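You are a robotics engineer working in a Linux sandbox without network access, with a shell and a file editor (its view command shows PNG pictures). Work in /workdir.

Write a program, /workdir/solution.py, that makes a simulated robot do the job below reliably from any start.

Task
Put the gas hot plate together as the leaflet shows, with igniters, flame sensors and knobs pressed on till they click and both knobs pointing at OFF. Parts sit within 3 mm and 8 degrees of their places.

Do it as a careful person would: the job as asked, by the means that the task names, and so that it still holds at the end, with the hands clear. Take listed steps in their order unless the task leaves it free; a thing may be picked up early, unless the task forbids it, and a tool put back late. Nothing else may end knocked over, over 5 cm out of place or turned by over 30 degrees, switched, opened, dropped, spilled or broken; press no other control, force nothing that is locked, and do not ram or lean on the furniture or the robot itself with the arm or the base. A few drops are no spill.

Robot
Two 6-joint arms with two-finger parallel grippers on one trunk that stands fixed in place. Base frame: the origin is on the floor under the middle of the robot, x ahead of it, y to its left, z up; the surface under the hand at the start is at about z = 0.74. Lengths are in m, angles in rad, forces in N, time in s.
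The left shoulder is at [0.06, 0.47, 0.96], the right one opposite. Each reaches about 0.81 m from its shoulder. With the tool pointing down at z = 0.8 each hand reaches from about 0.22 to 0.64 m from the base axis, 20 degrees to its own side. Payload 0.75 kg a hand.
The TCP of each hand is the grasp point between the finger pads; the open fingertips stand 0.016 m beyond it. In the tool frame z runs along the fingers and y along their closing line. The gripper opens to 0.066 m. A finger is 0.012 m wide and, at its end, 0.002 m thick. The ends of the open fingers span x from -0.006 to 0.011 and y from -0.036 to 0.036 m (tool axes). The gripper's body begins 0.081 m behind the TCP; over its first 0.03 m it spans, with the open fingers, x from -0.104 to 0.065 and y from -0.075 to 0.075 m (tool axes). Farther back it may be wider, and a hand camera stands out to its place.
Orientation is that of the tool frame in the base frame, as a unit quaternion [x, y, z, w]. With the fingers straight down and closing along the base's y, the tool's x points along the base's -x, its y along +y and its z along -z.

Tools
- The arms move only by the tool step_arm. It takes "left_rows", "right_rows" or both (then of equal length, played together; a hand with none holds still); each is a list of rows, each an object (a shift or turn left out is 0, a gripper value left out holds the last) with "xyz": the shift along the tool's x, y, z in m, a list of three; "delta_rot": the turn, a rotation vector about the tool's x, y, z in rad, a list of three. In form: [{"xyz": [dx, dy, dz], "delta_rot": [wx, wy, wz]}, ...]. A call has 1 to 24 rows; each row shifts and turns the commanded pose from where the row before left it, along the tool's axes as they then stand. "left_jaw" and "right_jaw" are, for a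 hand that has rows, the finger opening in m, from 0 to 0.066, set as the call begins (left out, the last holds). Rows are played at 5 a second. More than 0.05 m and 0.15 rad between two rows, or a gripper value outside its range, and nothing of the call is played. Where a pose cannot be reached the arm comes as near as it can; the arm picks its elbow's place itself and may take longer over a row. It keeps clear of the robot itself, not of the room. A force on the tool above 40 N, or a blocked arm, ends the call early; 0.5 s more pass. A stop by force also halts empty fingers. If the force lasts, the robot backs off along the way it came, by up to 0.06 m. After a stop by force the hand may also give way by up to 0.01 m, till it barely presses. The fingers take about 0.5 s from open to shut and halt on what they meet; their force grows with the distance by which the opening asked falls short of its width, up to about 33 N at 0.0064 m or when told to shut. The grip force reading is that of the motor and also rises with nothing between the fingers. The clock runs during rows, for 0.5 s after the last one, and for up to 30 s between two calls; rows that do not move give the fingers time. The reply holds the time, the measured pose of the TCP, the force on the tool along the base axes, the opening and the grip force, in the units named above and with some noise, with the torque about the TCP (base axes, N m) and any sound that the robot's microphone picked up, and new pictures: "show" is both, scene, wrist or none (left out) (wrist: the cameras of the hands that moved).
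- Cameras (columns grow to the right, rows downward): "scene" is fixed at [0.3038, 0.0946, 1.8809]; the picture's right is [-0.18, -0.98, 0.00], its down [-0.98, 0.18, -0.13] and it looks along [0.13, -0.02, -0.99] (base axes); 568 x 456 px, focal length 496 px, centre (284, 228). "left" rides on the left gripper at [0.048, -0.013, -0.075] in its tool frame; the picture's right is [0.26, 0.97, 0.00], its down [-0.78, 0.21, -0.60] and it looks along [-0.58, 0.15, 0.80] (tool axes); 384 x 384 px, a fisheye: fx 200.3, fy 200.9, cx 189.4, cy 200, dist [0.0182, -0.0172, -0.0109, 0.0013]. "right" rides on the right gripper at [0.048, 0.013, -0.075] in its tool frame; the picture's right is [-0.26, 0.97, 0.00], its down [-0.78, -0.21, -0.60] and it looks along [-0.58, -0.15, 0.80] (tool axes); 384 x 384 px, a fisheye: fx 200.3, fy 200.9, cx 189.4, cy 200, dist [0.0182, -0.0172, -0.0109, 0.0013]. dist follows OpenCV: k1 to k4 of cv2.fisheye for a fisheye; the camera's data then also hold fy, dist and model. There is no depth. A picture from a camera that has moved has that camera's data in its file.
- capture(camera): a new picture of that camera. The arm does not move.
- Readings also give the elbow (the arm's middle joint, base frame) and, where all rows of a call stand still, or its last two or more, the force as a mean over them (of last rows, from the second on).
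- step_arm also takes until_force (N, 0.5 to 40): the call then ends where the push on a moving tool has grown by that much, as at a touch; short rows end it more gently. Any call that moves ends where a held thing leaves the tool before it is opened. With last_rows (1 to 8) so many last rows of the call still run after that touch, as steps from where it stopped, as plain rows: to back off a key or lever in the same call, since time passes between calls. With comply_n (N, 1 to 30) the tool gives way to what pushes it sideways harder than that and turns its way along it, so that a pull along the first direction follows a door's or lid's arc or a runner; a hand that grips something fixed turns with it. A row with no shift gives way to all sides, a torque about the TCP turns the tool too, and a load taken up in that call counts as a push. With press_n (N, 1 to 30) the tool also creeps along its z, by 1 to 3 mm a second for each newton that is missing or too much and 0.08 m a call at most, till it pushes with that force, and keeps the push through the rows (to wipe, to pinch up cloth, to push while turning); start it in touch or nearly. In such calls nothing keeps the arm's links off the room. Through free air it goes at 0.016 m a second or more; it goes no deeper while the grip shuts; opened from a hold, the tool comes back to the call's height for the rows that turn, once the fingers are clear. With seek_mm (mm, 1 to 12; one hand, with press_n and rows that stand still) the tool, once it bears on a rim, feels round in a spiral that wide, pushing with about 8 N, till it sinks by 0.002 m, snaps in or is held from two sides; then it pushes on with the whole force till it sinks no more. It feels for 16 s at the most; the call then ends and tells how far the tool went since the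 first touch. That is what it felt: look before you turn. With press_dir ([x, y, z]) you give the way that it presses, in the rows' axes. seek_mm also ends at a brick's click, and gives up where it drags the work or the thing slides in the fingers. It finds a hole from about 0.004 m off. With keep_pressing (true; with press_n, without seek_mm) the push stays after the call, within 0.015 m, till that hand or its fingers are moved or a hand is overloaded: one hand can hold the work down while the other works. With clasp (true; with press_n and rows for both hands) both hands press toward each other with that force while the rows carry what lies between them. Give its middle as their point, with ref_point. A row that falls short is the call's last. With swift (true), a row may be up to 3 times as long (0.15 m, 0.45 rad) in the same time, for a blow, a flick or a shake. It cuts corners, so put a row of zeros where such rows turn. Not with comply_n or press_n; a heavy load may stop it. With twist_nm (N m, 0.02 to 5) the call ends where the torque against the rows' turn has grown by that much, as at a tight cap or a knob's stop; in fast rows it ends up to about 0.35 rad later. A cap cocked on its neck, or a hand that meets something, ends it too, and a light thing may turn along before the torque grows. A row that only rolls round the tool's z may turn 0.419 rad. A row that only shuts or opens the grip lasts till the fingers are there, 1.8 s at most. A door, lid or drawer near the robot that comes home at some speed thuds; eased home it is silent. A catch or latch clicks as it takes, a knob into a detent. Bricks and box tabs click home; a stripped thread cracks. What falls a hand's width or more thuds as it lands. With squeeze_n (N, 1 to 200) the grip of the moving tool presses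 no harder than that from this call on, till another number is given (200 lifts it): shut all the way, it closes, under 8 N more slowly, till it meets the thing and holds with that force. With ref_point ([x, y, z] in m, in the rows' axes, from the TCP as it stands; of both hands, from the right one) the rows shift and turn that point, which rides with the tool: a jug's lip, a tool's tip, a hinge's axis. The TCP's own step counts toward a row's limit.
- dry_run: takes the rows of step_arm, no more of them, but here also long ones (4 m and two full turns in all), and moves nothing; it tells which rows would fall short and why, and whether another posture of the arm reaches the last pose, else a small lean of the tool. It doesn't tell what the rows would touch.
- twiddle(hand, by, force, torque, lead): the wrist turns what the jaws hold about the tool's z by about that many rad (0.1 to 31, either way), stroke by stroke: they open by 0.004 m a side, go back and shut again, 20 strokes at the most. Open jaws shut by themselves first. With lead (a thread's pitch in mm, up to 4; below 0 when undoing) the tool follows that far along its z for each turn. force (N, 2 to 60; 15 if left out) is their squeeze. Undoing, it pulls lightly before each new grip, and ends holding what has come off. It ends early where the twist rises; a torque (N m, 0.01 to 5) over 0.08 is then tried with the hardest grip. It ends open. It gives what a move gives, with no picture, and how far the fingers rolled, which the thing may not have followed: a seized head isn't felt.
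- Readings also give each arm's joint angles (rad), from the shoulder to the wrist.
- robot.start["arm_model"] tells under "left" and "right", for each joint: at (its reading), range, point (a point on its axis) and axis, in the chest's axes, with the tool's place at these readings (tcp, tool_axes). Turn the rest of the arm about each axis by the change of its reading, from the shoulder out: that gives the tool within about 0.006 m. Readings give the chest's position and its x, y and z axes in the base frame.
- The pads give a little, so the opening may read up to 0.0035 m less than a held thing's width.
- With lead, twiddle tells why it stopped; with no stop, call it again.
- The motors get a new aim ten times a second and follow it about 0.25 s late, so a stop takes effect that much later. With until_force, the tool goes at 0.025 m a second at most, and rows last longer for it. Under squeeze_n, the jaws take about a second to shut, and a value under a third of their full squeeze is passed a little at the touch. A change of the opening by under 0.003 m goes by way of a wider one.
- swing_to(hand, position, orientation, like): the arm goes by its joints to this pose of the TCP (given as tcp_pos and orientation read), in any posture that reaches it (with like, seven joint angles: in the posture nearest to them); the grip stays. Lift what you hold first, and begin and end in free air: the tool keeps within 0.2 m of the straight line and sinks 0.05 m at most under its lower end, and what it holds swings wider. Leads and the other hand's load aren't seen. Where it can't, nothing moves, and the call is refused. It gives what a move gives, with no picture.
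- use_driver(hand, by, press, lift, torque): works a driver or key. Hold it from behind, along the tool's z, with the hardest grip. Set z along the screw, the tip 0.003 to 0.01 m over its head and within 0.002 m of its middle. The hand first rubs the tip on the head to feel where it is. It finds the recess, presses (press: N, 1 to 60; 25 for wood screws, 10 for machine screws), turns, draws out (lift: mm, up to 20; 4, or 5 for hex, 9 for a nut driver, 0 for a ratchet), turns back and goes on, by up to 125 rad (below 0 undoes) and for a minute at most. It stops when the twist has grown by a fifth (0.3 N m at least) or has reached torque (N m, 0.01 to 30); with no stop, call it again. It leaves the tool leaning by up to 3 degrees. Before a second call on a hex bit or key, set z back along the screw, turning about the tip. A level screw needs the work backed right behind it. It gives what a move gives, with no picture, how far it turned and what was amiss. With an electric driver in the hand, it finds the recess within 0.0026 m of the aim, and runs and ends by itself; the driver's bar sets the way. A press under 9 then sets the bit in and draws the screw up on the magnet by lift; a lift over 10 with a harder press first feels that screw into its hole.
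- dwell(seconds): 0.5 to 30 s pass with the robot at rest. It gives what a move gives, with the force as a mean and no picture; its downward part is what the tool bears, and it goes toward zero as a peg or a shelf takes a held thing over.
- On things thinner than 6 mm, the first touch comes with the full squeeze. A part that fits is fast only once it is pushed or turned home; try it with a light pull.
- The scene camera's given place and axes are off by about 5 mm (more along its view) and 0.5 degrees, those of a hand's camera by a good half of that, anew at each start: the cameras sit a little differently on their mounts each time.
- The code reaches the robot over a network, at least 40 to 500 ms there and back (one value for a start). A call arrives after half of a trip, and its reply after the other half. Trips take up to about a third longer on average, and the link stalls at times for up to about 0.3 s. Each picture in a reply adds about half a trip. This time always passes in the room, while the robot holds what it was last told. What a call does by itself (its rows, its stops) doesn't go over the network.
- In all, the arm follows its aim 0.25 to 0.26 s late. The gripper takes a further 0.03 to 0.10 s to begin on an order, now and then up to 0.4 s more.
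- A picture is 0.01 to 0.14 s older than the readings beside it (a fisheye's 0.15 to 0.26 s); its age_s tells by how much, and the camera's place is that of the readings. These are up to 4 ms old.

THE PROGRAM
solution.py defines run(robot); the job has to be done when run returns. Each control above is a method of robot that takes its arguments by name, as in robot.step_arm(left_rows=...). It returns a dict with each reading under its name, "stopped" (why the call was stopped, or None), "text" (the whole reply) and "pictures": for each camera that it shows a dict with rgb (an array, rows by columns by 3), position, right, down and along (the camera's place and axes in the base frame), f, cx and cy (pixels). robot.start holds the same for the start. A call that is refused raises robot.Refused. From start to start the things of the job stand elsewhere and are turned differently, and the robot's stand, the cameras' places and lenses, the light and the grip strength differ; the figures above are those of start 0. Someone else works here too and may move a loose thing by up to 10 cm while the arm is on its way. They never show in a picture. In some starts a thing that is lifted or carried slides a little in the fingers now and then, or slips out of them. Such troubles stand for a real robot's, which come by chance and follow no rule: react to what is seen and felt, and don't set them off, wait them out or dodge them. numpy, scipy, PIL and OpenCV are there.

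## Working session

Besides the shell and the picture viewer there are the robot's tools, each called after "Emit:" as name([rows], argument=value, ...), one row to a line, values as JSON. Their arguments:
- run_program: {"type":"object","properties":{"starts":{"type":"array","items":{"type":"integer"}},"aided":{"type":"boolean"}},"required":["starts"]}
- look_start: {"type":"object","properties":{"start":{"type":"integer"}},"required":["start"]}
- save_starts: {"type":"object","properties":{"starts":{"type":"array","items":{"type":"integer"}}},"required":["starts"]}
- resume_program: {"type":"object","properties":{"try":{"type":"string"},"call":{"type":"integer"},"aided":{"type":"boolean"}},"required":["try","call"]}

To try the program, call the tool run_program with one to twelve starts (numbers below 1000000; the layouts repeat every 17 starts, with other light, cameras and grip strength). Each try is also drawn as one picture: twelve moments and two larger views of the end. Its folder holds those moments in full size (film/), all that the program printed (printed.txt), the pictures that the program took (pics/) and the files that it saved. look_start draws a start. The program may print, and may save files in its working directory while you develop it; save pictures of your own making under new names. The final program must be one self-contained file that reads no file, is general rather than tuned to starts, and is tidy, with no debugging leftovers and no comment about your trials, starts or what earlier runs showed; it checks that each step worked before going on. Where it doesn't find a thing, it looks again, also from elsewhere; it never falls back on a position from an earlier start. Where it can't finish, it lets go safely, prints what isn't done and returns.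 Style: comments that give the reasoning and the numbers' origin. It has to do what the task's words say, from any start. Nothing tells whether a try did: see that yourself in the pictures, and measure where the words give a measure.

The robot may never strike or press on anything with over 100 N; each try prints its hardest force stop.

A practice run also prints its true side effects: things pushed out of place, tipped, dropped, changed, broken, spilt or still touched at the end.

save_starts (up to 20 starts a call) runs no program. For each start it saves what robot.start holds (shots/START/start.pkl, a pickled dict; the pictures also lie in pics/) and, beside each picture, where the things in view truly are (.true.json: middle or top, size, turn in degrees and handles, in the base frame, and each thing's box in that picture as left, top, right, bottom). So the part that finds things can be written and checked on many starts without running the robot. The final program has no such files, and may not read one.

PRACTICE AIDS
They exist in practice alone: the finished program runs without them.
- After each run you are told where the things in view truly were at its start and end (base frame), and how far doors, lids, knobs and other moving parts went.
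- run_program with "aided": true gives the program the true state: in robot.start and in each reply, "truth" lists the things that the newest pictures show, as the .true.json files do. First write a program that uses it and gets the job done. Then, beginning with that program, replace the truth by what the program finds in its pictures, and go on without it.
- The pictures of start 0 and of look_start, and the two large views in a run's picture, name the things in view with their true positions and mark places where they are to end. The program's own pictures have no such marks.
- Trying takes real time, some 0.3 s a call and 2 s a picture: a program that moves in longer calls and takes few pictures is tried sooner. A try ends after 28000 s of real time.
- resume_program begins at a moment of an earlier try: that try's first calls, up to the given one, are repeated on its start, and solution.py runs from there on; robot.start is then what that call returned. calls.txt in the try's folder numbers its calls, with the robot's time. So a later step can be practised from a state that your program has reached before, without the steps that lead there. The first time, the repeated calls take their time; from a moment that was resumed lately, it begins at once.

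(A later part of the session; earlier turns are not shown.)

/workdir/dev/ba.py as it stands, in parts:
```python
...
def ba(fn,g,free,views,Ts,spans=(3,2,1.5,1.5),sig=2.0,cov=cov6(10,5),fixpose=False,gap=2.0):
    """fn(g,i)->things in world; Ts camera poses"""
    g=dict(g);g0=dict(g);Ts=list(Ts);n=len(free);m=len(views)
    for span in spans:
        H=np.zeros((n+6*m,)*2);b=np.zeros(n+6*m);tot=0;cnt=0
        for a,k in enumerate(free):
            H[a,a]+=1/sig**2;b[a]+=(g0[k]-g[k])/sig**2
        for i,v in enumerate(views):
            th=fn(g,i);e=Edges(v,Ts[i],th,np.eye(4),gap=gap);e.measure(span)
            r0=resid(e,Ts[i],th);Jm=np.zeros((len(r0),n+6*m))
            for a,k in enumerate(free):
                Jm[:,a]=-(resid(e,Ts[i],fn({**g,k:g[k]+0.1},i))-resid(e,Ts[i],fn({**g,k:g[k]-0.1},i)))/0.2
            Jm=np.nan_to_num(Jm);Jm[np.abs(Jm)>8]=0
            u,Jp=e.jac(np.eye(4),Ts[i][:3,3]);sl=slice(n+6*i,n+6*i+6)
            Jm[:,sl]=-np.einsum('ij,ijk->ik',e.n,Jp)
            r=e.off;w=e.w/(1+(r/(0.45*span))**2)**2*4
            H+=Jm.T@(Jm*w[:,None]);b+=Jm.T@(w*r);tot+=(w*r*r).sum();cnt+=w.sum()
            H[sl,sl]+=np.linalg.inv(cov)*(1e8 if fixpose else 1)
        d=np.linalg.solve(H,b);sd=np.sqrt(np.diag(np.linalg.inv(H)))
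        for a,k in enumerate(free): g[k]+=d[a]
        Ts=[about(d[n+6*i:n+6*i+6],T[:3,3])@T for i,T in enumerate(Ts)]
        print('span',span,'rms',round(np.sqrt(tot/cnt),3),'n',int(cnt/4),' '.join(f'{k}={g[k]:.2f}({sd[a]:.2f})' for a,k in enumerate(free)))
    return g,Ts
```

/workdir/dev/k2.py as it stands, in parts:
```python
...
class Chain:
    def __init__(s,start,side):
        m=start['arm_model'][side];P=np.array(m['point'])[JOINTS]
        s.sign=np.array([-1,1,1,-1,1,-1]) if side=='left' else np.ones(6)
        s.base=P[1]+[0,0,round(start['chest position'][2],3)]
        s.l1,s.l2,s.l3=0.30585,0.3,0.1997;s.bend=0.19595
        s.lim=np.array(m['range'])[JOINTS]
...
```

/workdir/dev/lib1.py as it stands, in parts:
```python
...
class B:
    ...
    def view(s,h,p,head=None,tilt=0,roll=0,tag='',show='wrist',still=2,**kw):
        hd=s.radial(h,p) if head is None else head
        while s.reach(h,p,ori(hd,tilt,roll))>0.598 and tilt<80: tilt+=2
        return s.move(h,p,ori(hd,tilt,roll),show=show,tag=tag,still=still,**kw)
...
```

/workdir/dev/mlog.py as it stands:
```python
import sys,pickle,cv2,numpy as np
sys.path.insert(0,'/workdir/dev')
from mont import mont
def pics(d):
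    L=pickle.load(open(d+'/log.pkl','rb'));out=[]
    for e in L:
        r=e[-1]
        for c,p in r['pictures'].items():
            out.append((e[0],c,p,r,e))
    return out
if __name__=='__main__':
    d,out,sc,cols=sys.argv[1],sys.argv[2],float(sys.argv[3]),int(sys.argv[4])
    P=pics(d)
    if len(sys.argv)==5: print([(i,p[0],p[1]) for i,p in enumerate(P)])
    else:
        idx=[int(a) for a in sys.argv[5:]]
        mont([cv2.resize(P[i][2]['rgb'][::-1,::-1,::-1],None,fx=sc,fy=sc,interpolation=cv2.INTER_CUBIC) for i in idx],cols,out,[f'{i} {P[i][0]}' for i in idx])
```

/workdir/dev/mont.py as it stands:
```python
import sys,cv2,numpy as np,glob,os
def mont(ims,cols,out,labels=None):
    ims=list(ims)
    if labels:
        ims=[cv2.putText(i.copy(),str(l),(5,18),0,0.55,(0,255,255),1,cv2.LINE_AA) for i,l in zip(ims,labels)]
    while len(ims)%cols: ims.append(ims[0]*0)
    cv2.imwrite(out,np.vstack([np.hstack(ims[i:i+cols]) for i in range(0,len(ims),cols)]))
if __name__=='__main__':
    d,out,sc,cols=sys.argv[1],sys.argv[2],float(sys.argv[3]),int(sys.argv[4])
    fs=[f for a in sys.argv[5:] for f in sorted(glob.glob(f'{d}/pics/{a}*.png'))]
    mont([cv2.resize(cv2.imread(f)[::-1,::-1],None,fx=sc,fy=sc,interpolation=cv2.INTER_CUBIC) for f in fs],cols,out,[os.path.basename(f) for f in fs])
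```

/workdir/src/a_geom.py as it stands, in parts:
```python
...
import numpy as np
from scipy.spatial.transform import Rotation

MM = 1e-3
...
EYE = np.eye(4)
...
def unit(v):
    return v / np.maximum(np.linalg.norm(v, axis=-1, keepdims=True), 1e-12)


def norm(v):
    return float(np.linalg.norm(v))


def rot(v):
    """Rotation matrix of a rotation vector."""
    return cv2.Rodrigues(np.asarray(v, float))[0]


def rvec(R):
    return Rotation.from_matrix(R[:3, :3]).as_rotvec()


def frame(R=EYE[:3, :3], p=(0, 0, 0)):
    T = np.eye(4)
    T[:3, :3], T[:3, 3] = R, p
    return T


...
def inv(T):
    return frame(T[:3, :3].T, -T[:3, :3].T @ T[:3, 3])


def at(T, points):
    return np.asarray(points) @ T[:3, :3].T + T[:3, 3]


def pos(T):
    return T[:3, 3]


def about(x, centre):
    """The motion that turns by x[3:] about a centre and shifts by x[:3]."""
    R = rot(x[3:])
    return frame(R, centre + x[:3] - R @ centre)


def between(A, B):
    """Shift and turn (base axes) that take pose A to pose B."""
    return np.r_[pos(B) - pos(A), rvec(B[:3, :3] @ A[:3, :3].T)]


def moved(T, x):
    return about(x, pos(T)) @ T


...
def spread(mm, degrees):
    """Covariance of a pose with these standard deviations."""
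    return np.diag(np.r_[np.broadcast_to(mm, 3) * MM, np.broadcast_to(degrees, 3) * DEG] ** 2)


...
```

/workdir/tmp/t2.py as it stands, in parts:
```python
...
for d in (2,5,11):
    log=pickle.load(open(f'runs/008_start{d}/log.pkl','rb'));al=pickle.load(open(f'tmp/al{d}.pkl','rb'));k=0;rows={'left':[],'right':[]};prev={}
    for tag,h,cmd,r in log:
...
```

```bash
cd /workdir && sed -i 's/^from scipy.spatial.transform import Rotation/from scipy.spatial import ConvexHull\nfrom scipy.spatial.transform import Rotation/' src/a_geom.py && cat > src/b_solids.py <<'EOF'


# ---------------------------------------------------------------- solids
# A shape is a list of solids. Each solid tells its outline as seen from an eye and
# which points it hides. Its tone says how it differs from what lies behind it.

ANY, DARK, LIGHT, GREEN, BRASS, COPPER, UNSEEN = range(7)
TONES = np.array([[0, 0, 0], [-.33, -.33, -.33], [.33, .33, .33], [-1, 1, 0],
                  [.5, .3, -.8], [1, -1, 0]], np.float32)


class Lathe:
    """A turned solid. The profile (r, z) runs from the bottom outward, up and inward.

    Its circles count where they are outline (rims) or always (creases); walls are the
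    segments whose sides count.
    """

    def __init__(self, profile, tone, xy=(0, 0), rims=None, walls=None, creases=()):
        self.profile = np.array(profile, float) * MM
        self.centre = np.array([*xy, 0.]) * MM
        self.tone, self.creases = tone, creases
        along = unit(np.diff(self.profile, axis=0))
        self.normals = np.c_[along[:, 1], -along[:, 0]]
        self.rims = range(1, len(profile) - 1) if rims is None else rims
        self.walls = np.flatnonzero(self.normals[:, 0] > 0.1) if walls is None else walls

    def outline(self, eye, gap):
        """Yields points, their tangents, outward normals and tone, some gap apart."""
        eye = eye - self.centre
        for i in sorted({*self.rims, *self.creases}):
            r, z = self.profile[i]
            before, after = self.normals[i - 1], self.normals[i]
            angles = np.linspace(0, 2 * np.pi, int(np.clip(2 * np.pi * r / gap, 12, 160)), False)
            out = np.c_[np.cos(angles), np.sin(angles), 0 * angles]
            sight = np.c_[out @ eye - r, eye[2] - z + 0 * angles]
            rim = ((sight @ before > 0) != (sight @ after > 0)) & (i in self.rims)
            keep = rim | (i in self.creases)
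            out, (nr, nz) = out[keep], unit(before + after)
            yield (self.centre + r * out + z * Z, out @ [[0, 1, 0], [-1, 0, 0], [0, 0, 0]],
                   nr * out + nz * Z, np.where(rim[keep], self.tone, ANY))
        aside = max(np.hypot(eye[0], eye[1]), 1e-9)
        for i in self.walls:
            (r0, z0), (r1, z1) = self.profile[i:i + 2]
            nr, nz = self.normals[i]
            cos = (r0 - nz * (eye[2] - z0) / nr) / aside
            count = max(1, round(np.hypot(r1 - r0, z1 - z0) * aside / norm(eye) / gap))
            ones, t = np.ones((count, 1)), (np.arange(count)[:, None] + 0.5) / count
            for side in (-1, 1):
                angle = np.arctan2(eye[1], eye[0]) + side * np.arccos(np.clip(cos, -1, 1))
                out = np.array([np.cos(angle), np.sin(angle), 0])
                line = (r1 - r0) * out + (z1 - z0) * Z
                if abs(cos) < 1:
                    yield (self.centre + r0 * out + z0 * Z + t * line, ones * unit(line),
                           ones * (nr * out + nz * Z), np.full(count, self.tone))

    def hides(self, points, eye):
        """Cuts each line of sight with the cone of each segment."""
        start, sight = (points - self.centre)[:, None], (eye - points)[:, None]
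        (r0, z0), (dr, dz) = self.profile[:-1].T, np.diff(self.profile, axis=0).T
        rise = np.where(np.abs(sight[..., 2]) < 1e-7, 1e-7, sight[..., 2])
        t0, t1 = (z0 - start[..., 2]) / rise, np.where(dz == 0, 1e-6, dz) / rise
        x0, x1 = start[..., :2] + t0[..., None] * sight[..., :2], t1[..., None] * sight[..., :2]
        a = (x1 * x1).sum(-1) - dr * dr + 1e-18
        b = (x0 * x1).sum(-1) - r0 * dr
        root = b * b - a * ((x0 * x0).sum(-1) - r0 * r0)
        hit = np.zeros(root.shape, bool)
        for side in (-1, 1):
            u = (-b + side * np.sqrt(np.maximum(root, 0))) / a
            t = t0 + u * t1
            hit |= (root >= 0) & (u >= 0) & (u <= 1) & (t > 0) & (t < 1)
        return hit.any(1)


class Hull:
    """A convex solid. Where lines (pairs of corners) are given, only these edges count."""

    def __init__(self, corners, tone, lines=None, always=False):
        self.corners = np.array(corners, float) * MM
        self.centre, self.tone, self.always = self.corners.mean(0), tone, always
        hull = ConvexHull(self.corners)
        self.planes, self.edges = hull.equations, []
        for f, (face, beside) in enumerate(zip(hull.simplices, hull.neighbors)):
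            for corner, g in zip(face, beside):
                pair = tuple(sorted(face[face != corner]))
                bent = self.planes[f, :3] @ self.planes[g, :3] < 0.99999
                if f < g and bent and tone != UNSEEN and (lines is None or pair in lines):
                    self.edges.append((pair, self.planes[[f, g]]))
        self.edges.sort(key=lambda edge: edge[0])

    def outline(self, eye, gap):
        for pair, planes in self.edges:
            a, b = self.corners[list(pair)]
            facing = planes[:, :3] @ eye + planes[:, 3] > 0
            if self.always or facing[0] != facing[1]:
                count = int(np.clip(norm(b - a) / gap, 1, 100))
                ones, t = np.ones((count, 1)), (np.arange(count)[:, None] + 0.5) / count
                out = planes[:, :3].sum(0) * ([1, 1, 0.01] if self.always else 1)
                yield a + t * (b - a), ones * unit(b - a), ones * unit(out), np.full(count, self.tone)

    def hides(self, points, eye):
        height = points @ self.planes[:, :3].T + self.planes[:, 3]
        climb = (eye - points) @ self.planes[:, :3].T + 1e-15
        t = -height / climb
        return np.where(climb < 0, t, 0).max(1).clip(0) < np.where(climb > 0, t, 1).min(1).clip(None, 1)


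def block(low, high, tone, yaw=0.0, **options):
    corners = np.array(list(itertools.product(*zip(low, high))))
    return Hull(corners @ rot(Z * yaw).T, tone, **options)


def rod(radius, bottom, top, tone, xy=(0, 0), **options):
    return Lathe([(0, bottom), (radius, bottom), (radius, top), (0, top)], tone, xy, **options)


TOP_EDGES = {(1, 3), (1, 5), (3, 7), (5, 7)}   # of a block
EOF
cat > src/d_fit.py <<'EOF'


# ---------------------------------------------------------------- pictures and fitting

class View:
    """A picture with its lens. pose is the camera's; fingers masks the hand that bears it."""

    def __init__(self, picture):
        axes = np.array([picture['right'], picture['down'], picture['along']]).T
        self.read = frame(Rotation.from_matrix(axes).as_matrix(), picture['position'])
        self.pose, self.rgb = self.read, picture['rgb']
        self.focal = np.array([picture['f'], picture.get('fy', picture['f'])])
        self.centre = np.array([picture['cx'], picture['cy']]) - 0.5
        self.bends = np.r_[1, picture['dist']] if picture.get('model') == 'fisheye' else None
        self.clear = np.zeros(self.rgb.shape[:2], bool)
        self.clear[3:-3, 3:-3] = True
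        if self.bends is not None:
            # A fisheye's picture is black beyond about 212 px and smeared just inside that.
            rows, columns = np.indices(self.clear.shape)
            self.clear &= np.hypot(columns - self.centre[0], rows - self.centre[1]) < 208
        self.hand, self.hiding, self._slopes = None, [], {}

    def pixels(self, points):
        """Projects points that are given in the camera's frame."""
        if self.bends is None:
            return points[..., :2] / np.maximum(points[..., 2:], 1e-3) * self.focal + self.centre
        r = np.maximum(np.hypot(points[..., 0], points[..., 1]), 1e-9)
        angle = np.minimum(np.arctan2(r, points[..., 2]), 1.5)
        bent = angle * np.polyval(self.bends[::-1], angle * angle)
        return points[..., :2] * (bent / r)[..., None] * self.focal + self.centre

    def project(self, points):
        return self.pixels(at(inv(self.pose), points))

    def shows(self, uv):
        index = np.clip(np.rint(uv).astype(int), 0, np.array(self.clear.shape[::-1]) - 1)
        return self.clear[index[..., 1], index[..., 0]]

    def slopes(self, blur):
        """Colour gradients, scaled so that a clean edge reads about as high as its step."""
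        if blur not in self._slopes:
            smooth = cv2.GaussianBlur(self.rgb.astype(np.float32), (0, 0), blur)
            smooth *= 1.25 * np.hypot(blur, 0.9)
            self._slopes[blur] = cv2.Sobel(smooth, -1, 1, 0, ksize=1), cv2.Sobel(smooth, -1, 0, 1, ksize=1)
        return self._slopes[blur]


def sample(image, uv):
    uv = uv.astype(np.float32)
    return cv2.remap(image, uv[..., 0], uv[..., 1], cv2.INTER_LINEAR, borderMode=cv2.BORDER_REPLICATE)


def unhidden(points, eye, things):
    """Which points no thing, a (shape, pose), hides from the eye."""
    seen = np.ones(len(points), bool)
    for shape, pose in things:
        back = inv(pose)
        for solid in shape:
            if seen.any():
                seen[seen] = ~solid.hides(at(back, points[seen]), at(back, eye))
    return seen


class Edges:
    """The outline of a shape at a pose, as far as one view shows it, some pixels apart."""

    def __init__(self, view, shape, pose, others, gap):
        self.view, eye = view, at(inv(pose), pos(view.pose))
        runs = [run for solid in shape
                for run in solid.outline(eye, gap * norm(eye - solid.centre) / view.focal[0])]
        points, tangents, normals, tones = map(np.concatenate, zip(*runs))
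        uv = view.project(at(pose, points))
        keep = view.shows(uv)
        # Lifted a little off their solid, so that they don't hide themselves.
        keep[keep] = unhidden(at(pose, (points + 0.15 * MM * normals)[keep]), pos(view.pose),
                              [(shape, pose), *others])
        self.share, self.count = keep.mean(), int(keep.sum())
        self.points, self.tones, self.uv = points[keep], tones[keep], uv[keep]
        self.along = unit(view.project(at(pose, self.points + 1e-5 * tangents[keep])) - self.uv)
        across = self.along[:, ::-1] * [1, -1]
        outward = view.project(at(pose, self.points + 1e-5 * normals[keep])) - self.uv
        self.out = across * np.where((outward * across).sum(1) < 0, -1, 1)[:, None]

    def contrast(self, uv, blur):
        """The step in the expected tone across and along the outline, at rows of pixels."""
        gx, gy = (sample(slope, uv) for slope in self.view.slopes(blur))
        across, along = (gx * d[:, None, :1] + gy * d[:, None, 1:] for d in (self.out, self.along))
        tone, plain = TONES[self.tones][:, None], (self.tones == ANY)[:, None]
        return (np.where(plain, 0.58 * np.linalg.norm(across, axis=-1), -(across * tone).sum(-1)),
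                np.where(plain, 0.58 * np.linalg.norm(along, axis=-1), np.abs((along * tone).sum(-1))))

    def motion(self, pose, pivot):
        """The pixels at a pose, and how they move with a shift and a turn about the pivot."""
        points = at(pose, self.points)
        uv = self.view.project(points)
        slope = np.stack([(self.view.project(points + 1e-5 * axis) - uv) / 1e-5 for axis in (X, Y, Z)], -1)
        return uv, np.concatenate([slope, np.cross((points - pivot)[:, None], slope)], -1)

    def measure(self, span):
        """Finds each point's edge within span pixels, preferring strong and near ones."""
        steps = np.arange(-span - 1, span + 1.01, 0.5)
        uv = self.uv[:, None] + steps[:, None] * self.out[:, None]
        across, along = np.mean([self.contrast(uv + k * self.along[:, None], 0.7) for k in (-.8, .8)], 0)
        inner = across[:, 1:-1]
        peaks = (inner >= across[:, :-2]) & (inner > across[:, 2:]) & (inner > 1.3 * along[:, 1:-1])
        merit = peaks * np.sqrt(np.maximum(inner, 0)) * np.exp(-(steps[1:-1] / span) ** 2)
        best = merit.argmax(1) + 1
        a, b, c = (across[np.arange(self.count), best + k] for k in (-1, 0, 1))
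        offset = steps[best] + 0.25 * np.clip((a - c) / np.minimum(a - 2 * b + c, -1e-6), -1, 1)
        self.found = self.uv + self.out * offset[:, None]
        # Grain makes steps of a few grey levels; one of 10 counts half.
        self.weight = (merit.max(1) > 0) * b * b / (b * b + 100)


class Fit:
    """Fits a shape's pose to views, starting from a guess with a covariance about a pivot."""

    def __init__(self, views, shape, guess, cov, others=(), pivot=None):
        self.views, self.shape, self.others = views, shape, others
        self.guess = self.pose = guess
        self.cov, self.information = cov, np.linalg.inv(cov)
        self.pivot = pos(guess) if pivot is None else pivot
        self.quality = self.support = self.share = 0.0

    def edges(self, gap):
        edges = [Edges(view, self.shape, self.pose, self.others, gap) for view in self.views]
        return [e for e in edges if e.count]

    def offset(self):
        """Shift of the pivot and turn from the guess to the fitted pose."""
        change = self.pose @ inv(self.guess)
        return np.r_[at(change, self.pivot) - self.pivot, rvec(change)]

    def search(self, tries=400):
        """Random search, narrowing on the best tries while the pictures get sharper."""
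        random, cov, prior = np.random.default_rng(0), self.cov, np.linalg.inv(self.cov)
        best = np.zeros((1, 6))
        for step in range(12):
            if step % 4 == 0:
                edges, centre = self.edges(5), self.offset()
                motions = [e.motion(self.pose, self.pivot + centre[:3]) for e in edges]
                if not edges:
                    break
            root = np.linalg.cholesky(cov + 1e-4 * self.cov)
            poses = np.vstack([best, best.mean(0) + random.standard_normal((tries, 6)) @ root.T])
            score = -0.5 * ((poses @ prior) * poses).sum(1)
            for e, (uv, slope) in zip(edges, motions):
                scatter = np.sqrt(np.median(((slope @ root) ** 2).sum((1, 2))))
                blur = min(blur for blur in (1.2, 2, 3, 4.5, 7) if blur == 7 or blur > scatter / 3)
                across, along = e.contrast(uv[:, None] + (slope @ (poses - centre).T).transpose(0, 2, 1), blur)
                step_height = np.maximum(across - 0.7 * along, 0)
                score += (step_height / (step_height + 20)).sum(0)
            best = poses[np.argsort(-score)[:tries // 16]]
            cov = 1.3 * np.cov(best.T)
            self.pose = about(best[0], self.pivot) @ self.guess
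        return self

    def settle(self, spans=(4, 3, 2, 1.5)):
        """Robust least squares on the nearest edges. quality is the share of them that fit."""
        prior = np.linalg.inv(self.cov)
        for span in spans:
            edges = self.edges(2.5)
            for e in edges:
                e.measure(span)
            for _ in range(3):
                offset = self.offset()
                pivot, self.information, pull = self.pivot + offset[:3], prior.copy(), -prior @ offset
                self.support = 0.0
                for e in edges:
                    uv, slope = e.motion(self.pose, pivot)
                    miss = ((e.found - uv) * e.out).sum(1)
                    slope = np.einsum('ij,ijk->ik', e.out, slope)
                    weight = e.weight / (1 + (miss / (0.45 * span)) ** 2) ** 2
                    self.information += slope.T @ (slope * weight[:, None])
                    pull += slope.T @ (weight * miss)
                    self.support += (e.weight * (np.abs(miss) < 1.2)).sum()
                self.pose = about(np.linalg.solve(self.information, pull), pivot) @ self.pose
            self.quality = self.support / max(1, sum(e.count for e in edges))
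            self.share = max([e.share for e in edges], default=0.0)
        return self
EOF
cat > dev/tools.py <<'EOF'
import pickle,sys,time,os
sys.path.insert(0,'/workdir/dev')
from mont import mont
np.set_printoptions(precision=2, suppress=True, linewidth=200)
def draw(view,things,sc=3,im=None,col=(0,0,255),gap=3.0,others=()):
    if im is None: im=cv2.resize(view.rgb[:,:,::-1],None,fx=sc,fy=sc,interpolation=cv2.INTER_CUBIC)
    for shape,T in things:
        for u in Edges(view,shape,T,others,gap).uv: cv2.circle(im,tuple(np.rint(((u+.5)*sc-.5)*16).astype(int)),12,col,-1,cv2.LINE_AA,4)
    return im
def crop(im,view,p,half,sc):
    c=((view.project(np.array(p))+.5)*sc).astype(int);h=int(half*sc)
    im=cv2.copyMakeBorder(im,h,h,h,h,0);c=np.clip(c,0,np.array(im.shape[1::-1])-2*h)
    return np.ascontiguousarray(im[c[1]:c[1]+2*h,c[0]:c[0]+2*h][::-1,::-1])
def model_pts(view,shape,pose):
    eye=at(inv(pose),pos(view.pose));P,Tn,N,_=map(np.concatenate,zip(*[r for s in shape for r in s.outline(eye,1.2*norm(eye-s.centre)/view.focal[0])]))
    return P,Tn,N
def resid(e,shape,pose):
    P,Tn,N=model_pts(e.view,shape,pose);v=e.view
    uv=v.project(at(pose,P));t=unit(v.project(at(pose,P+1e-5*Tn))-uv);n=t[:,::-1]*[1,-1]
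    n=n*np.where(((v.project(at(pose,P+1e-5*N))-uv)*n).sum(1)<0,-1,1)[:,None]
    j=np.argmin(((e.points[:,None]-P[None])**2).sum(-1)+1e-4*(1-e.out@n.T),1)
    return ((e.found-uv[j])*n[j]).sum(1)
def ba(fn,g,free,items,poses,covs,spans=(3,2,1.5,1.5),sig=2.0,gap=2.0):
    """items: (view,pose index,others); fn(g,view)->shape"""
    g=dict(g);g0=dict(g);poses=list(poses);p0=list(poses);n=len(free);m=len(poses)
    for span in spans:
        H=np.zeros((n+6*m,)*2);b=np.zeros(n+6*m);tot=0;cnt=0
        for a,k in enumerate(free): H[a,a]+=1/sig**2;b[a]+=(g0[k]-g[k])/sig**2
        for i in range(m):
            sl=slice(n+6*i,n+6*i+6);W=np.linalg.inv(covs[i] if isinstance(covs,list) else covs);H[sl,sl]+=W;b[sl]+=W@between(poses[i],p0[i])
        for v,i,others in items:
            T=poses[i];e=Edges(v,fn(g,v),T,others,gap)
            if not e.count: continue
            e.measure(span);Jm=np.zeros((e.count,n+6*m))
            for a,k in enumerate(free): Jm[:,a]=-(resid(e,fn({**g,k:g[k]+0.05},v),T)-resid(e,fn({**g,k:g[k]-0.05},v),T))/0.1
            Jm[np.abs(Jm)>10]=0
            u,Jp=e.motion(T,pos(T));Jm[:,n+6*i:n+6*i+6]=np.einsum('ij,ijk->ik',e.out,Jp)
            r=((e.found-e.uv)*e.out).sum(1);w=e.weight/(1+(r/(0.45*span))**2)**2*4
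            H+=Jm.T@(Jm*w[:,None]);b+=Jm.T@(w*r);tot+=(w*r*r).sum();cnt+=w.sum()
        d=np.linalg.solve(H,b);sd=np.sqrt(np.diag(np.linalg.inv(H)))
        for a,k in enumerate(free): g[k]+=d[a]
        poses=[moved(T,d[n+6*i:n+6*i+6]) for i,T in enumerate(poses)]
        print('span',span,'rms',round(np.sqrt(tot/cnt),3),'n',int(cnt/4))
    print(' '.join(f'{k}={g[k]:.2f}({sd[a]:.2f})' for a,k in enumerate(free)))
    return g,poses
EOF
cat > tmp/t.py <<'EOF'
for f in ('src/a_geom.py','src/b_solids.py','src/d_fit.py','dev/tools.py'): exec(open(f).read())
from mlog import pics
def tv(p,r,h):
    v=View(p);v.pose=inv(frame(Rotation.from_quat(r[h+'_orientation']).as_matrix(),r[h+'_tcp_pos']))@v.read;v.jaw=r[h+'_gripper_width']/MM;return v
P=pics('runs/006_start4')
V=[tv(P[i][2],P[i][3],P[i][1]) for i in range(12)]
print([ (P[i][1],v.jaw) for i,v in enumerate(V)])
ims=[]
for v in V[:12]:
    im=cv2.resize(((v.rgb[:,:,::-1]/255.)**0.6*255).astype(np.uint8),None,fx=2,fy=2,interpolation=cv2.INTER_CUBIC)[::-1,::-1]
    ims.append(np.ascontiguousarray(im[40:560,100:740]))
mont(ims[:6],3,'tmp/a.png')
M={h:[] for h in ('left','right')}
for s in range(17):
    st=pickle.load(open(f'shots/{s}/start.pkl','rb'))
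    for h in M:
        v=tv(st['pictures'][h],st,h);M[h].append(np.r_[pos(v.pose)*1e3,rvec(v.pose)*1e3])
for h in M: print(h,np.mean(M[h],0),np.std(M[h],0))
EOF
python3 tmp/t.py
```

```text
[('left', 65.9), ('left', 49.9), ('left', 35.9), ('left', 19.900000000000002), ('left', 10.1), ('left', 0.0), ('right', 65.9), ('right', 49.9), ('right', 35.9), ('right', 19.900000000000002), ('right', 10.1), ('right', 0.0)]
left [  48.21  -12.78  -73.77 -543.7  -418.43 1264.41] [0.34 0.27 0.21 1.26 1.5  1.1 ]
right [  48.27   12.81  -74.   -447.75 -582.81 1759.21] [0.59 0.51 0.16 1.46 1.41 1.3 ]
```

View /workdir/tmp/a.png

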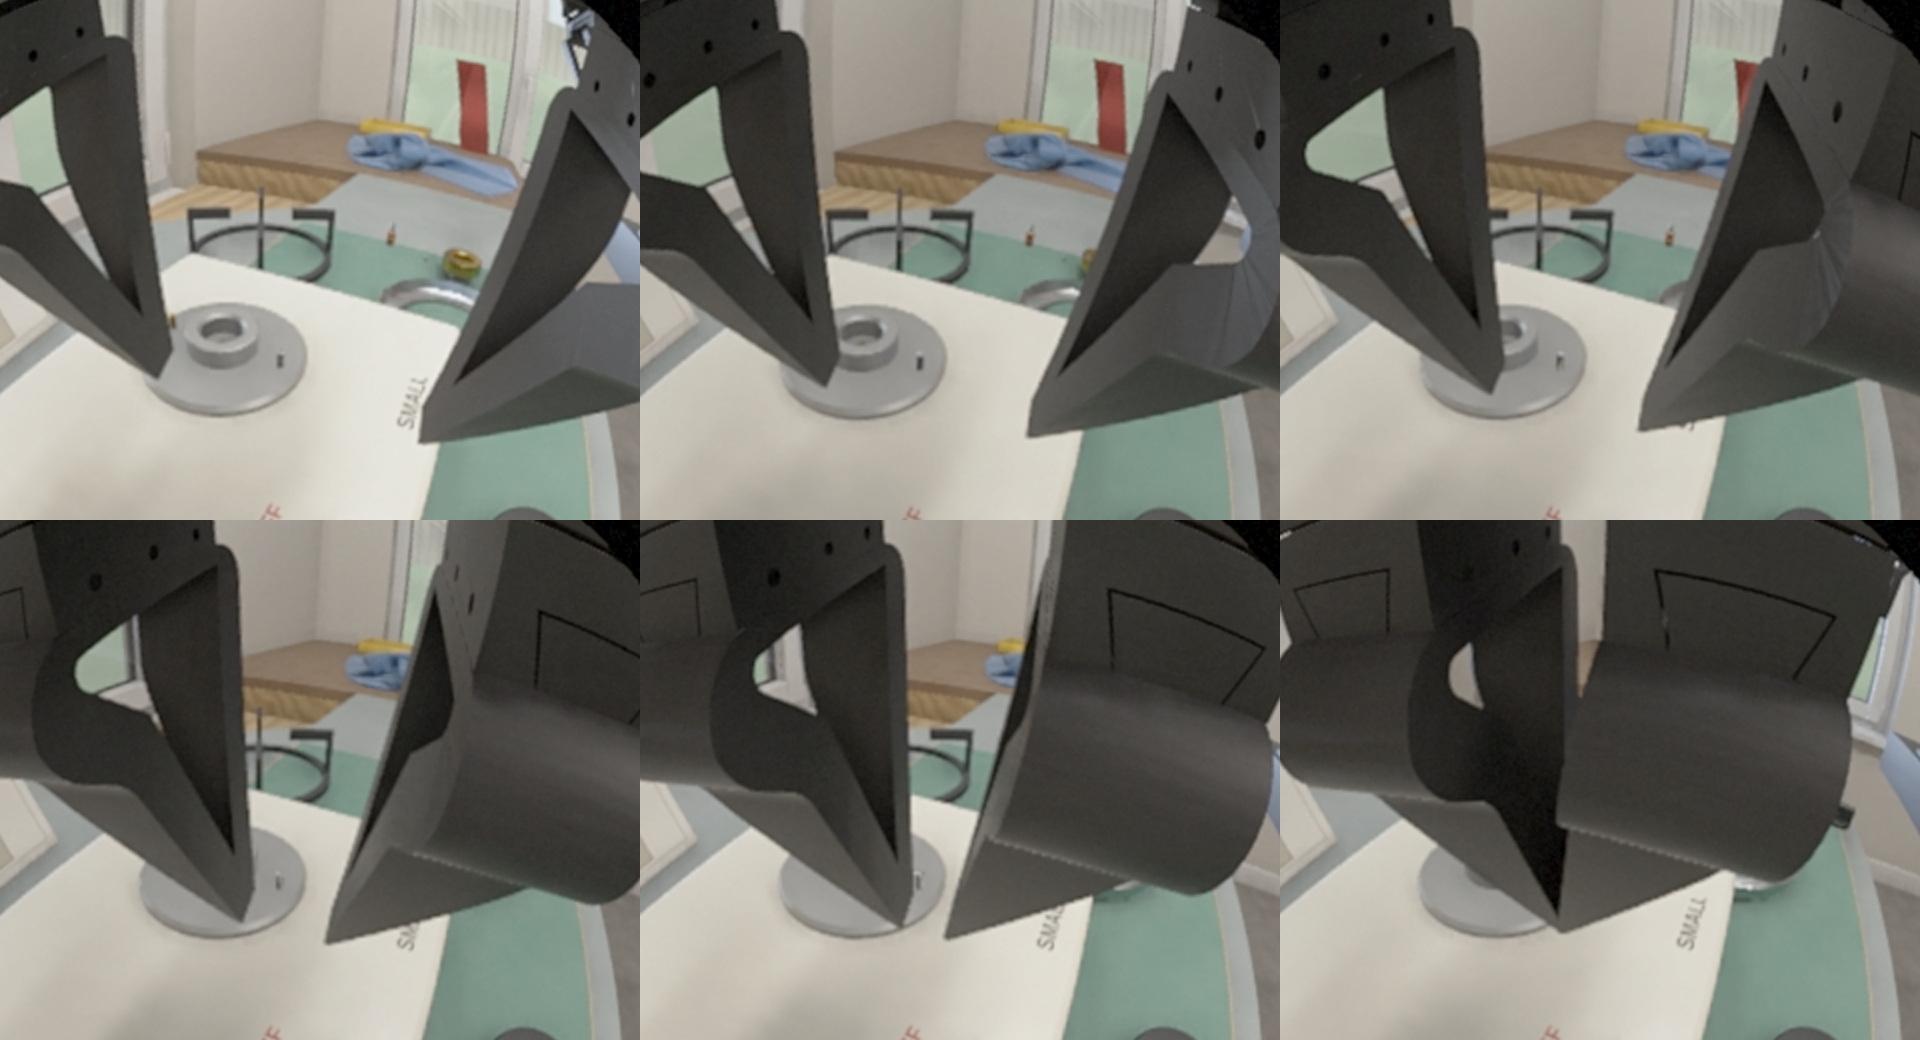

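```bash
cd /workdir && cat > tmp/t.py <<'EOF'
for f in ('src/a_geom.py','src/b_solids.py','src/d_fit.py','dev/tools.py'): exec(open(f).read())
from mlog import pics
NOM={'left':frame(rot(np.array([-543.7,-418.43,1264.41])*1e-3),np.array([48.2,-12.8,-73.9])*MM),'right':frame(rot(np.array([-447.75,-582.81,1759.21])*1e-3),np.array([48.2,12.8,-73.9])*MM)}
def tv(p,r,h):
    v=View(p);v.pose=NOM[h];v.jaw=r[h+'_gripper_width']/MM;return v
g=dict(Ax=9.,Az=16.,Ay=0.,Bx=-1.,Bz=16.,By=0.,t=0.8,Cx=20.5,Cy=3.6,Dx=21.5,Dy=14.,Ex=-13.,Ey=3.6)
def fn(g,v):
    F=np.array([(g['Ax'],g['Ay'],g['Az']),(g['Bx'],g['Ay'],g['Bz']),(g['Ax'],g['Ay']+g['t'],g['Az']),(g['Bx'],g['Ay']+g['t'],g['Bz']),(g['Cx'],g['Cy'],-30),(g['Dx'],g['Dy'],-30),(g['Ex'],g['Cy'],-30),(g['Ex'],14,-30)])
    return [Hull((F+[0,v.jaw/2,0])*[1,s,1],DARK,lines={(0,1),(0,2),(0,4),(2,5),(1,6),(0,5),(2,3)}) for s in (1,-1)]
items=[];poses=[]
P=pics('runs/006_start4')
for k in (0,6):
    poses.append(EYE);items+=[(tv(P[i][2],P[i][3],P[i][1]),len(poses)-1,()) for i in range(k,k+5)]
for d in (2,5,11):
    P=pics(f'runs/008_start{d}')
    for h in NOM:
        Q=[p for p in P if p[1]==h];v=tv(Q[0][2],Q[0][3],h);v.rgb=np.mean([p[2]['rgb'] for p in Q],0).astype(np.uint8);poses.append(EYE);items.append((v,len(poses)-1,()))
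for s in range(17):
    st=pickle.load(open(f'shots/{s}/start.pkl','rb'))
    for h in NOM: poses.append(EYE);items.append((tv(st['pictures'][h],st,h),len(poses)-1,()))
for i in range(len(poses)):
    V=[v for v,k,_ in items if k==i];f=Fit(V[:1],fn(g,V[0]),EYE,spread(3,0.4),pivot=pos(V[0].pose)).search().settle();poses[i]=f.pose
g,poses=ba(fn,g,'Ax Az Ay Bx Bz t Cx Cy Dx Dy Ex'.split(),items,poses,spread(3,0.4),spans=(4,3,3,2,2,2,1.5,1.5),sig=3)
E=np.array([between(items[[k for _,k,_ in items].index(i)][0].pose,inv(T)@items[[k for _,k,_ in items].index(i)][0].pose) for i,T in enumerate(poses)])*1e3
print(E[:12]);print(E.mean(0),E.std(0))
mont([np.ascontiguousarray(draw(v,[(fn(g,v),poses[k])],sc=2.5)[::-1,::-1][100:660,180:900]) for v,k,_ in [items[i] for i in (0,3,4,9,10,11)]],3,'tmp/a.png')
EOF
time python3 tmp/t.py
```

```text
span 4 rms 0.474 n 9226
span 3 rms 0.236 n 10091
span 3 rms 0.192 n 10433
span 2 rms 0.159 n 10182
span 2 rms 0.157 n 10264
span 2 rms 0.157 n 10308
span 1.5 rms 0.142 n 9972
span 1.5 rms 0.141 n 9968
Ax=9.27(0.44) Az=15.77(0.38) Ay=0.04(0.02) Bx=-0.52(0.44) Bz=15.54(0.38) t=1.84(0.07) Cx=20.50(3.00) Cy=4.59(0.05) Dx=19.22(0.45) Dy=21.79(0.19) Ex=-16.17(0.46)
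[[  0.13   0.99   2.97  -0.04 -12.48  -2.66]
 [  1.76   1.3   -1.     2.28 -10.87  -2.82]
 [  1.03   1.49  -0.72  -2.03 -13.4   -3.91]
 [  0.31   3.88   3.54   5.44 -14.46   5.52]
 [  2.2   -2.24  -2.01  -5.98 -16.15  -0.24]
 [  5.91  -0.04  -4.82   1.4  -18.99   2.38]
 [ -4.75   0.35   4.03  -5.29 -17.55   1.08]
 [  1.27  -1.43   2.88   3.2  -12.53   0.73]
 [  4.94  -3.14  -5.79   1.2  -15.    -2.31]
 [  2.56  -4.38   4.74   0.81 -16.25   3.  ]
 [ -1.92  -5.99  14.01 -16.7  -22.45 -32.83]
 [  1.94  -2.29   1.52   3.15 -14.84   5.75]]
[  1.74  -0.65   1.45  -1.57 -15.36  -3.1 ] [ 2.27  2.28  3.73  5.24  3.24 10.43]
real	1m4.204s
user	1m42.483s
sys	0m1.260s
```

View /workdir/tmp/a.png

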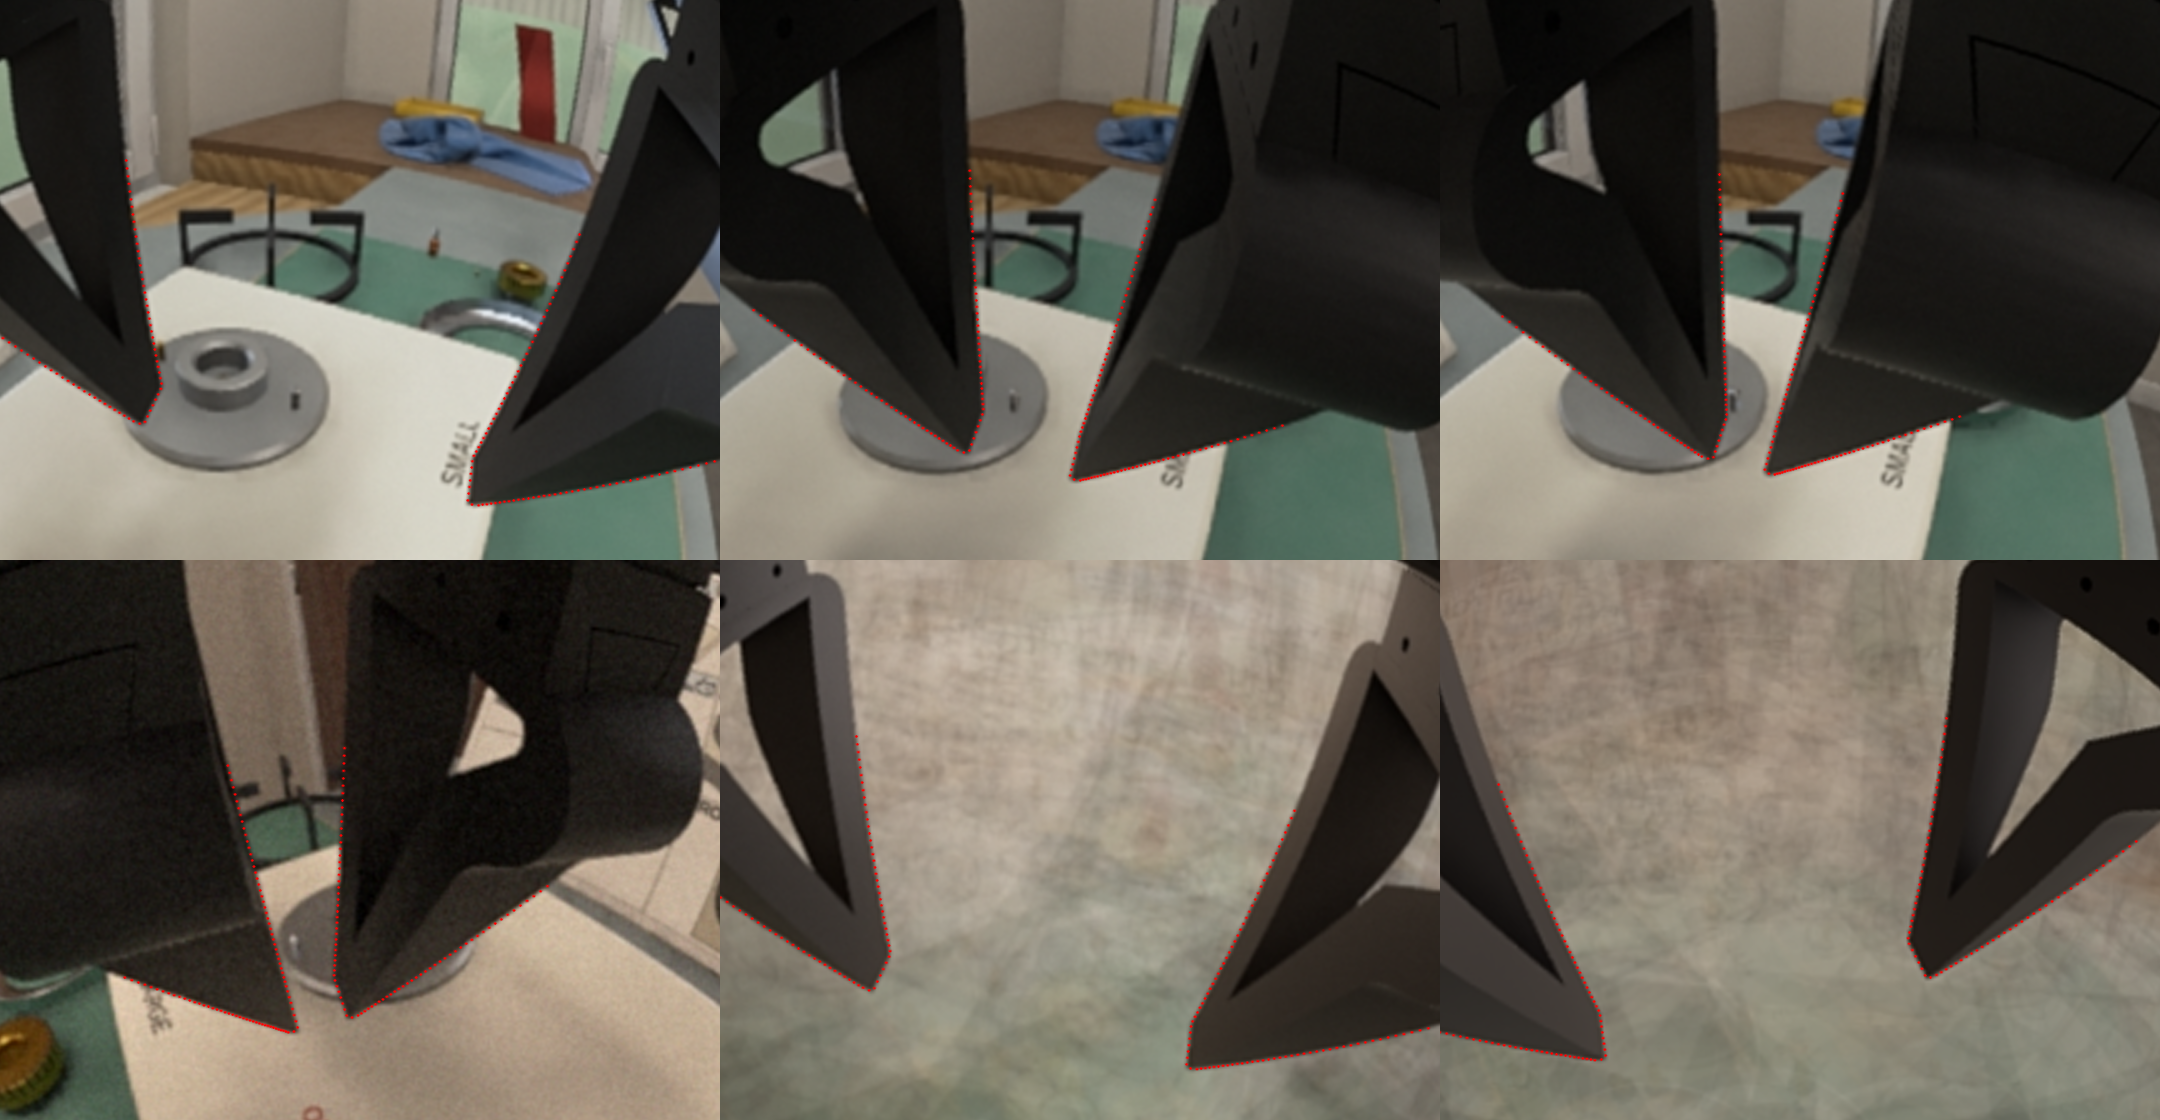

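```bash
cd /workdir && sed -i 's/def ba(fn,g,free,items,poses,covs,spans=(3,2,1.5,1.5),sig=2.0,gap=2.0):/def ba(fn,g,free,items,poses,covs,spans=(3,2,1.5,1.5),sig=2.0,gap=2.0,p0=None):/; s/poses=list(poses);p0=list(poses);/poses=list(poses);p0=list(poses) if p0 is None else p0;/' dev/tools.py && python3 - <<'EOF'
s=open('tmp/t.py').read()
s=s.replace("g=dict(Ax=9.,Az=16.,Ay=0.,Bx=-1.,Bz=16.,By=0.,t=0.8,Cx=20.5,Cy=3.6,Dx=21.5,Dy=14.,Ex=-13.,Ey=3.6)","g=dict(Ax=9.,Az=15.7,Ay=0.,Bx=-0.8,Bz=15.6,By=0.,t=1.8,Cx=19.5,Cy=4.6,Dx=19.5,Dy=21.8,Ex=-15.5,Ey=3.6)")
s=s.replace("(g['Cx'],g['Cy'],-30)","(g['Dx'],g['Cy'],-30)").replace("(g['Ex'],14,-30)","(g['Ex'],g['Dy'],-30)").replace("Cx Cy","Cy").replace("sig=3)","sig=3,p0=[EYE]*len(poses))").replace("spread(3,0.4),spans=(4,3,3,2,2,2,1.5,1.5)","spread(2.5,0.3),spans=(3,3,2,2,1.5,1.5)")
open('tmp/t.py','w').write(s)
EOF
python3 tmp/t.py
```

```text
span 3 rms 0.288 n 9893
span 3 rms 0.193 n 10353
span 2 rms 0.16 n 10132
span 2 rms 0.159 n 10063
span 1.5 rms 0.144 n 9764
span 1.5 rms 0.144 n 9768
Ax=8.86(0.38) Az=15.26(0.34) Ay=0.06(0.02) Bx=-0.92(0.38) Bz=15.19(0.34) t=1.85(0.07) Cy=4.51(0.04) Dx=17.97(0.38) Dy=21.55(0.18) Ex=-17.09(0.40)
[[ -1.59   1.03   1.85   0.33   2.93  -2.38]
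 [ -0.03   1.26  -2.15   1.94   4.56  -3.05]
 [ -0.73   1.63  -1.9   -0.88   1.95  -3.15]
 [ -1.37   3.71   2.34   4.12   0.97   4.49]
 [  0.4   -2.09  -3.22  -4.74  -0.55   0.51]
 [  4.07  -0.24  -6.08  -0.01  -3.29   1.2 ]
 [ -6.47   0.45   2.9   -4.27  -1.63   1.62]
 [ -0.43  -1.55   1.7    2.22   2.89   0.01]
 [  3.13  -2.97  -7.03   2.44   0.17  -1.37]
 [  0.87  -4.51   3.53  -0.14  -0.75   2.24]
 [ -3.41  -5.47  12.62 -12.51  -5.29 -28.83]
 [  0.21  -2.46   0.31   1.96   0.7    4.68]]
[ 0.03 -0.57  0.24 -0.98  0.01 -2.62] [2.24 2.19 3.71 3.91 2.93 9.33]
```

```bash
cd /workdir && cat > tmp/t2.py <<'EOF'
for f in ('src/a_geom.py','src/b_solids.py','src/d_fit.py','dev/tools.py'): exec(open(f).read())
from mlog import pics
for d in (2,5,11):
    P=pics(f'runs/008_start{d}');M={'left':[],'right':[]}
    for _,h,p,r,e in P:
        T=inv(frame(Rotation.from_quat(r[h+'_orientation']).as_matrix(),r[h+'_tcp_pos']))@View(p).read;M[h].append(np.r_[pos(T),rvec(T)]*1e3)
    for h in M: print(d,h,np.mean(M[h],0),np.std(M[h],0))
print({k:(v if k!='rgb' else 0) for k,v in p.items()});print(r['text'])
print(np.array(p['right'])[0],np.array(p['position'])[0])
EOF
python3 tmp/t2.py
```

```text
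2 left [  48.51  -13.14  -73.72 -545.54 -418.36 1264.8 ] [0.28 0.22 0.19 0.93 1.02 0.75]
2 right [  48.39   12.1   -73.88 -449.25 -583.2  1758.53] [0.42 0.24 0.21 1.43 1.08 0.81]
5 left [  48.43  -13.05  -73.59 -543.03 -419.22 1263.67] [0.27 0.23 0.16 0.98 1.3  0.87]
5 right [  48.06   12.24  -73.87 -446.44 -582.   1759.49] [0.4  0.3  0.21 1.1  1.33 0.96]
11 left [  48.81  -12.94  -73.92 -542.98 -419.32 1263.48] [0.22 0.25 0.22 0.93 1.22 0.77]
11 right [  48.85   12.59  -74.15 -447.54 -582.08 1759.04] [0.26 0.46 0.27 1.01 1.03 0.58]
{'position': array([ 0.33, -0.19,  0.98]), 'right': array([-0.22,  0.94,  0.24]), 'down': array([ 0.62, -0.06,  0.79]), 'along': array([ 0.76,  0.32, -0.57]), 'f': 200.3, 'cx': 189.4, 'cy': 200.0, 'fy': 200.9, 'dist': array([ 0.02, -0.02, -0.01,  0.  ]), 'model': 'fisheye', 'age_s': 0.199, 'rgb': 0}
clock: 225.4
left_tcp_pos: [0.2995, 0.4499, 1.0461]
left_orientation: [-0.003, 1.0, 0.0, -0.007]
left_wrist_force: [-0.2, -0.2, 1.1]
left_mean force: [0.2, -0.05, -0.15]
left_ft_torque: [-0.01, -0.03, 0.02]
left_gripper_width: 0.0659
left_grip_force: 0.0
left_joint angles: [0.082, -0.382, 0.0, 2.002, 0.0, 1.536, 0.087]
left_elbow: [0.003, 0.4748, 1.2609]
right_tcp_pos: [0.398, -0.1586, 0.9291]
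right_orientation: [-0.219, 0.956, 0.119, 0.153]
right_wrist_force: [1.2, 0.9, 0.9]
right_mean force: [0.24, -0.05, 1.53]
right_ft_torque: [0.05, -0.09, 0.03]
right_gripper_width: 0.0659
right_grip_force: 0.1
right_joint angles: [0.716, 0.187, 0.0, 1.833, 0.098, 0.74, 0.206]
right_elbow: [0.146, -0.3949, 1.244]
right joints allow a turn about the tool's z of: [2.793, -3.142]
chest position: [0.0001, 0.0001, 0.96]
chest axes: [[1.0, 0.0, 0.0], [0.0, 1.0, 0.0], [0.0, 0.0, 1.0]]
-0.2212 0.3327
```

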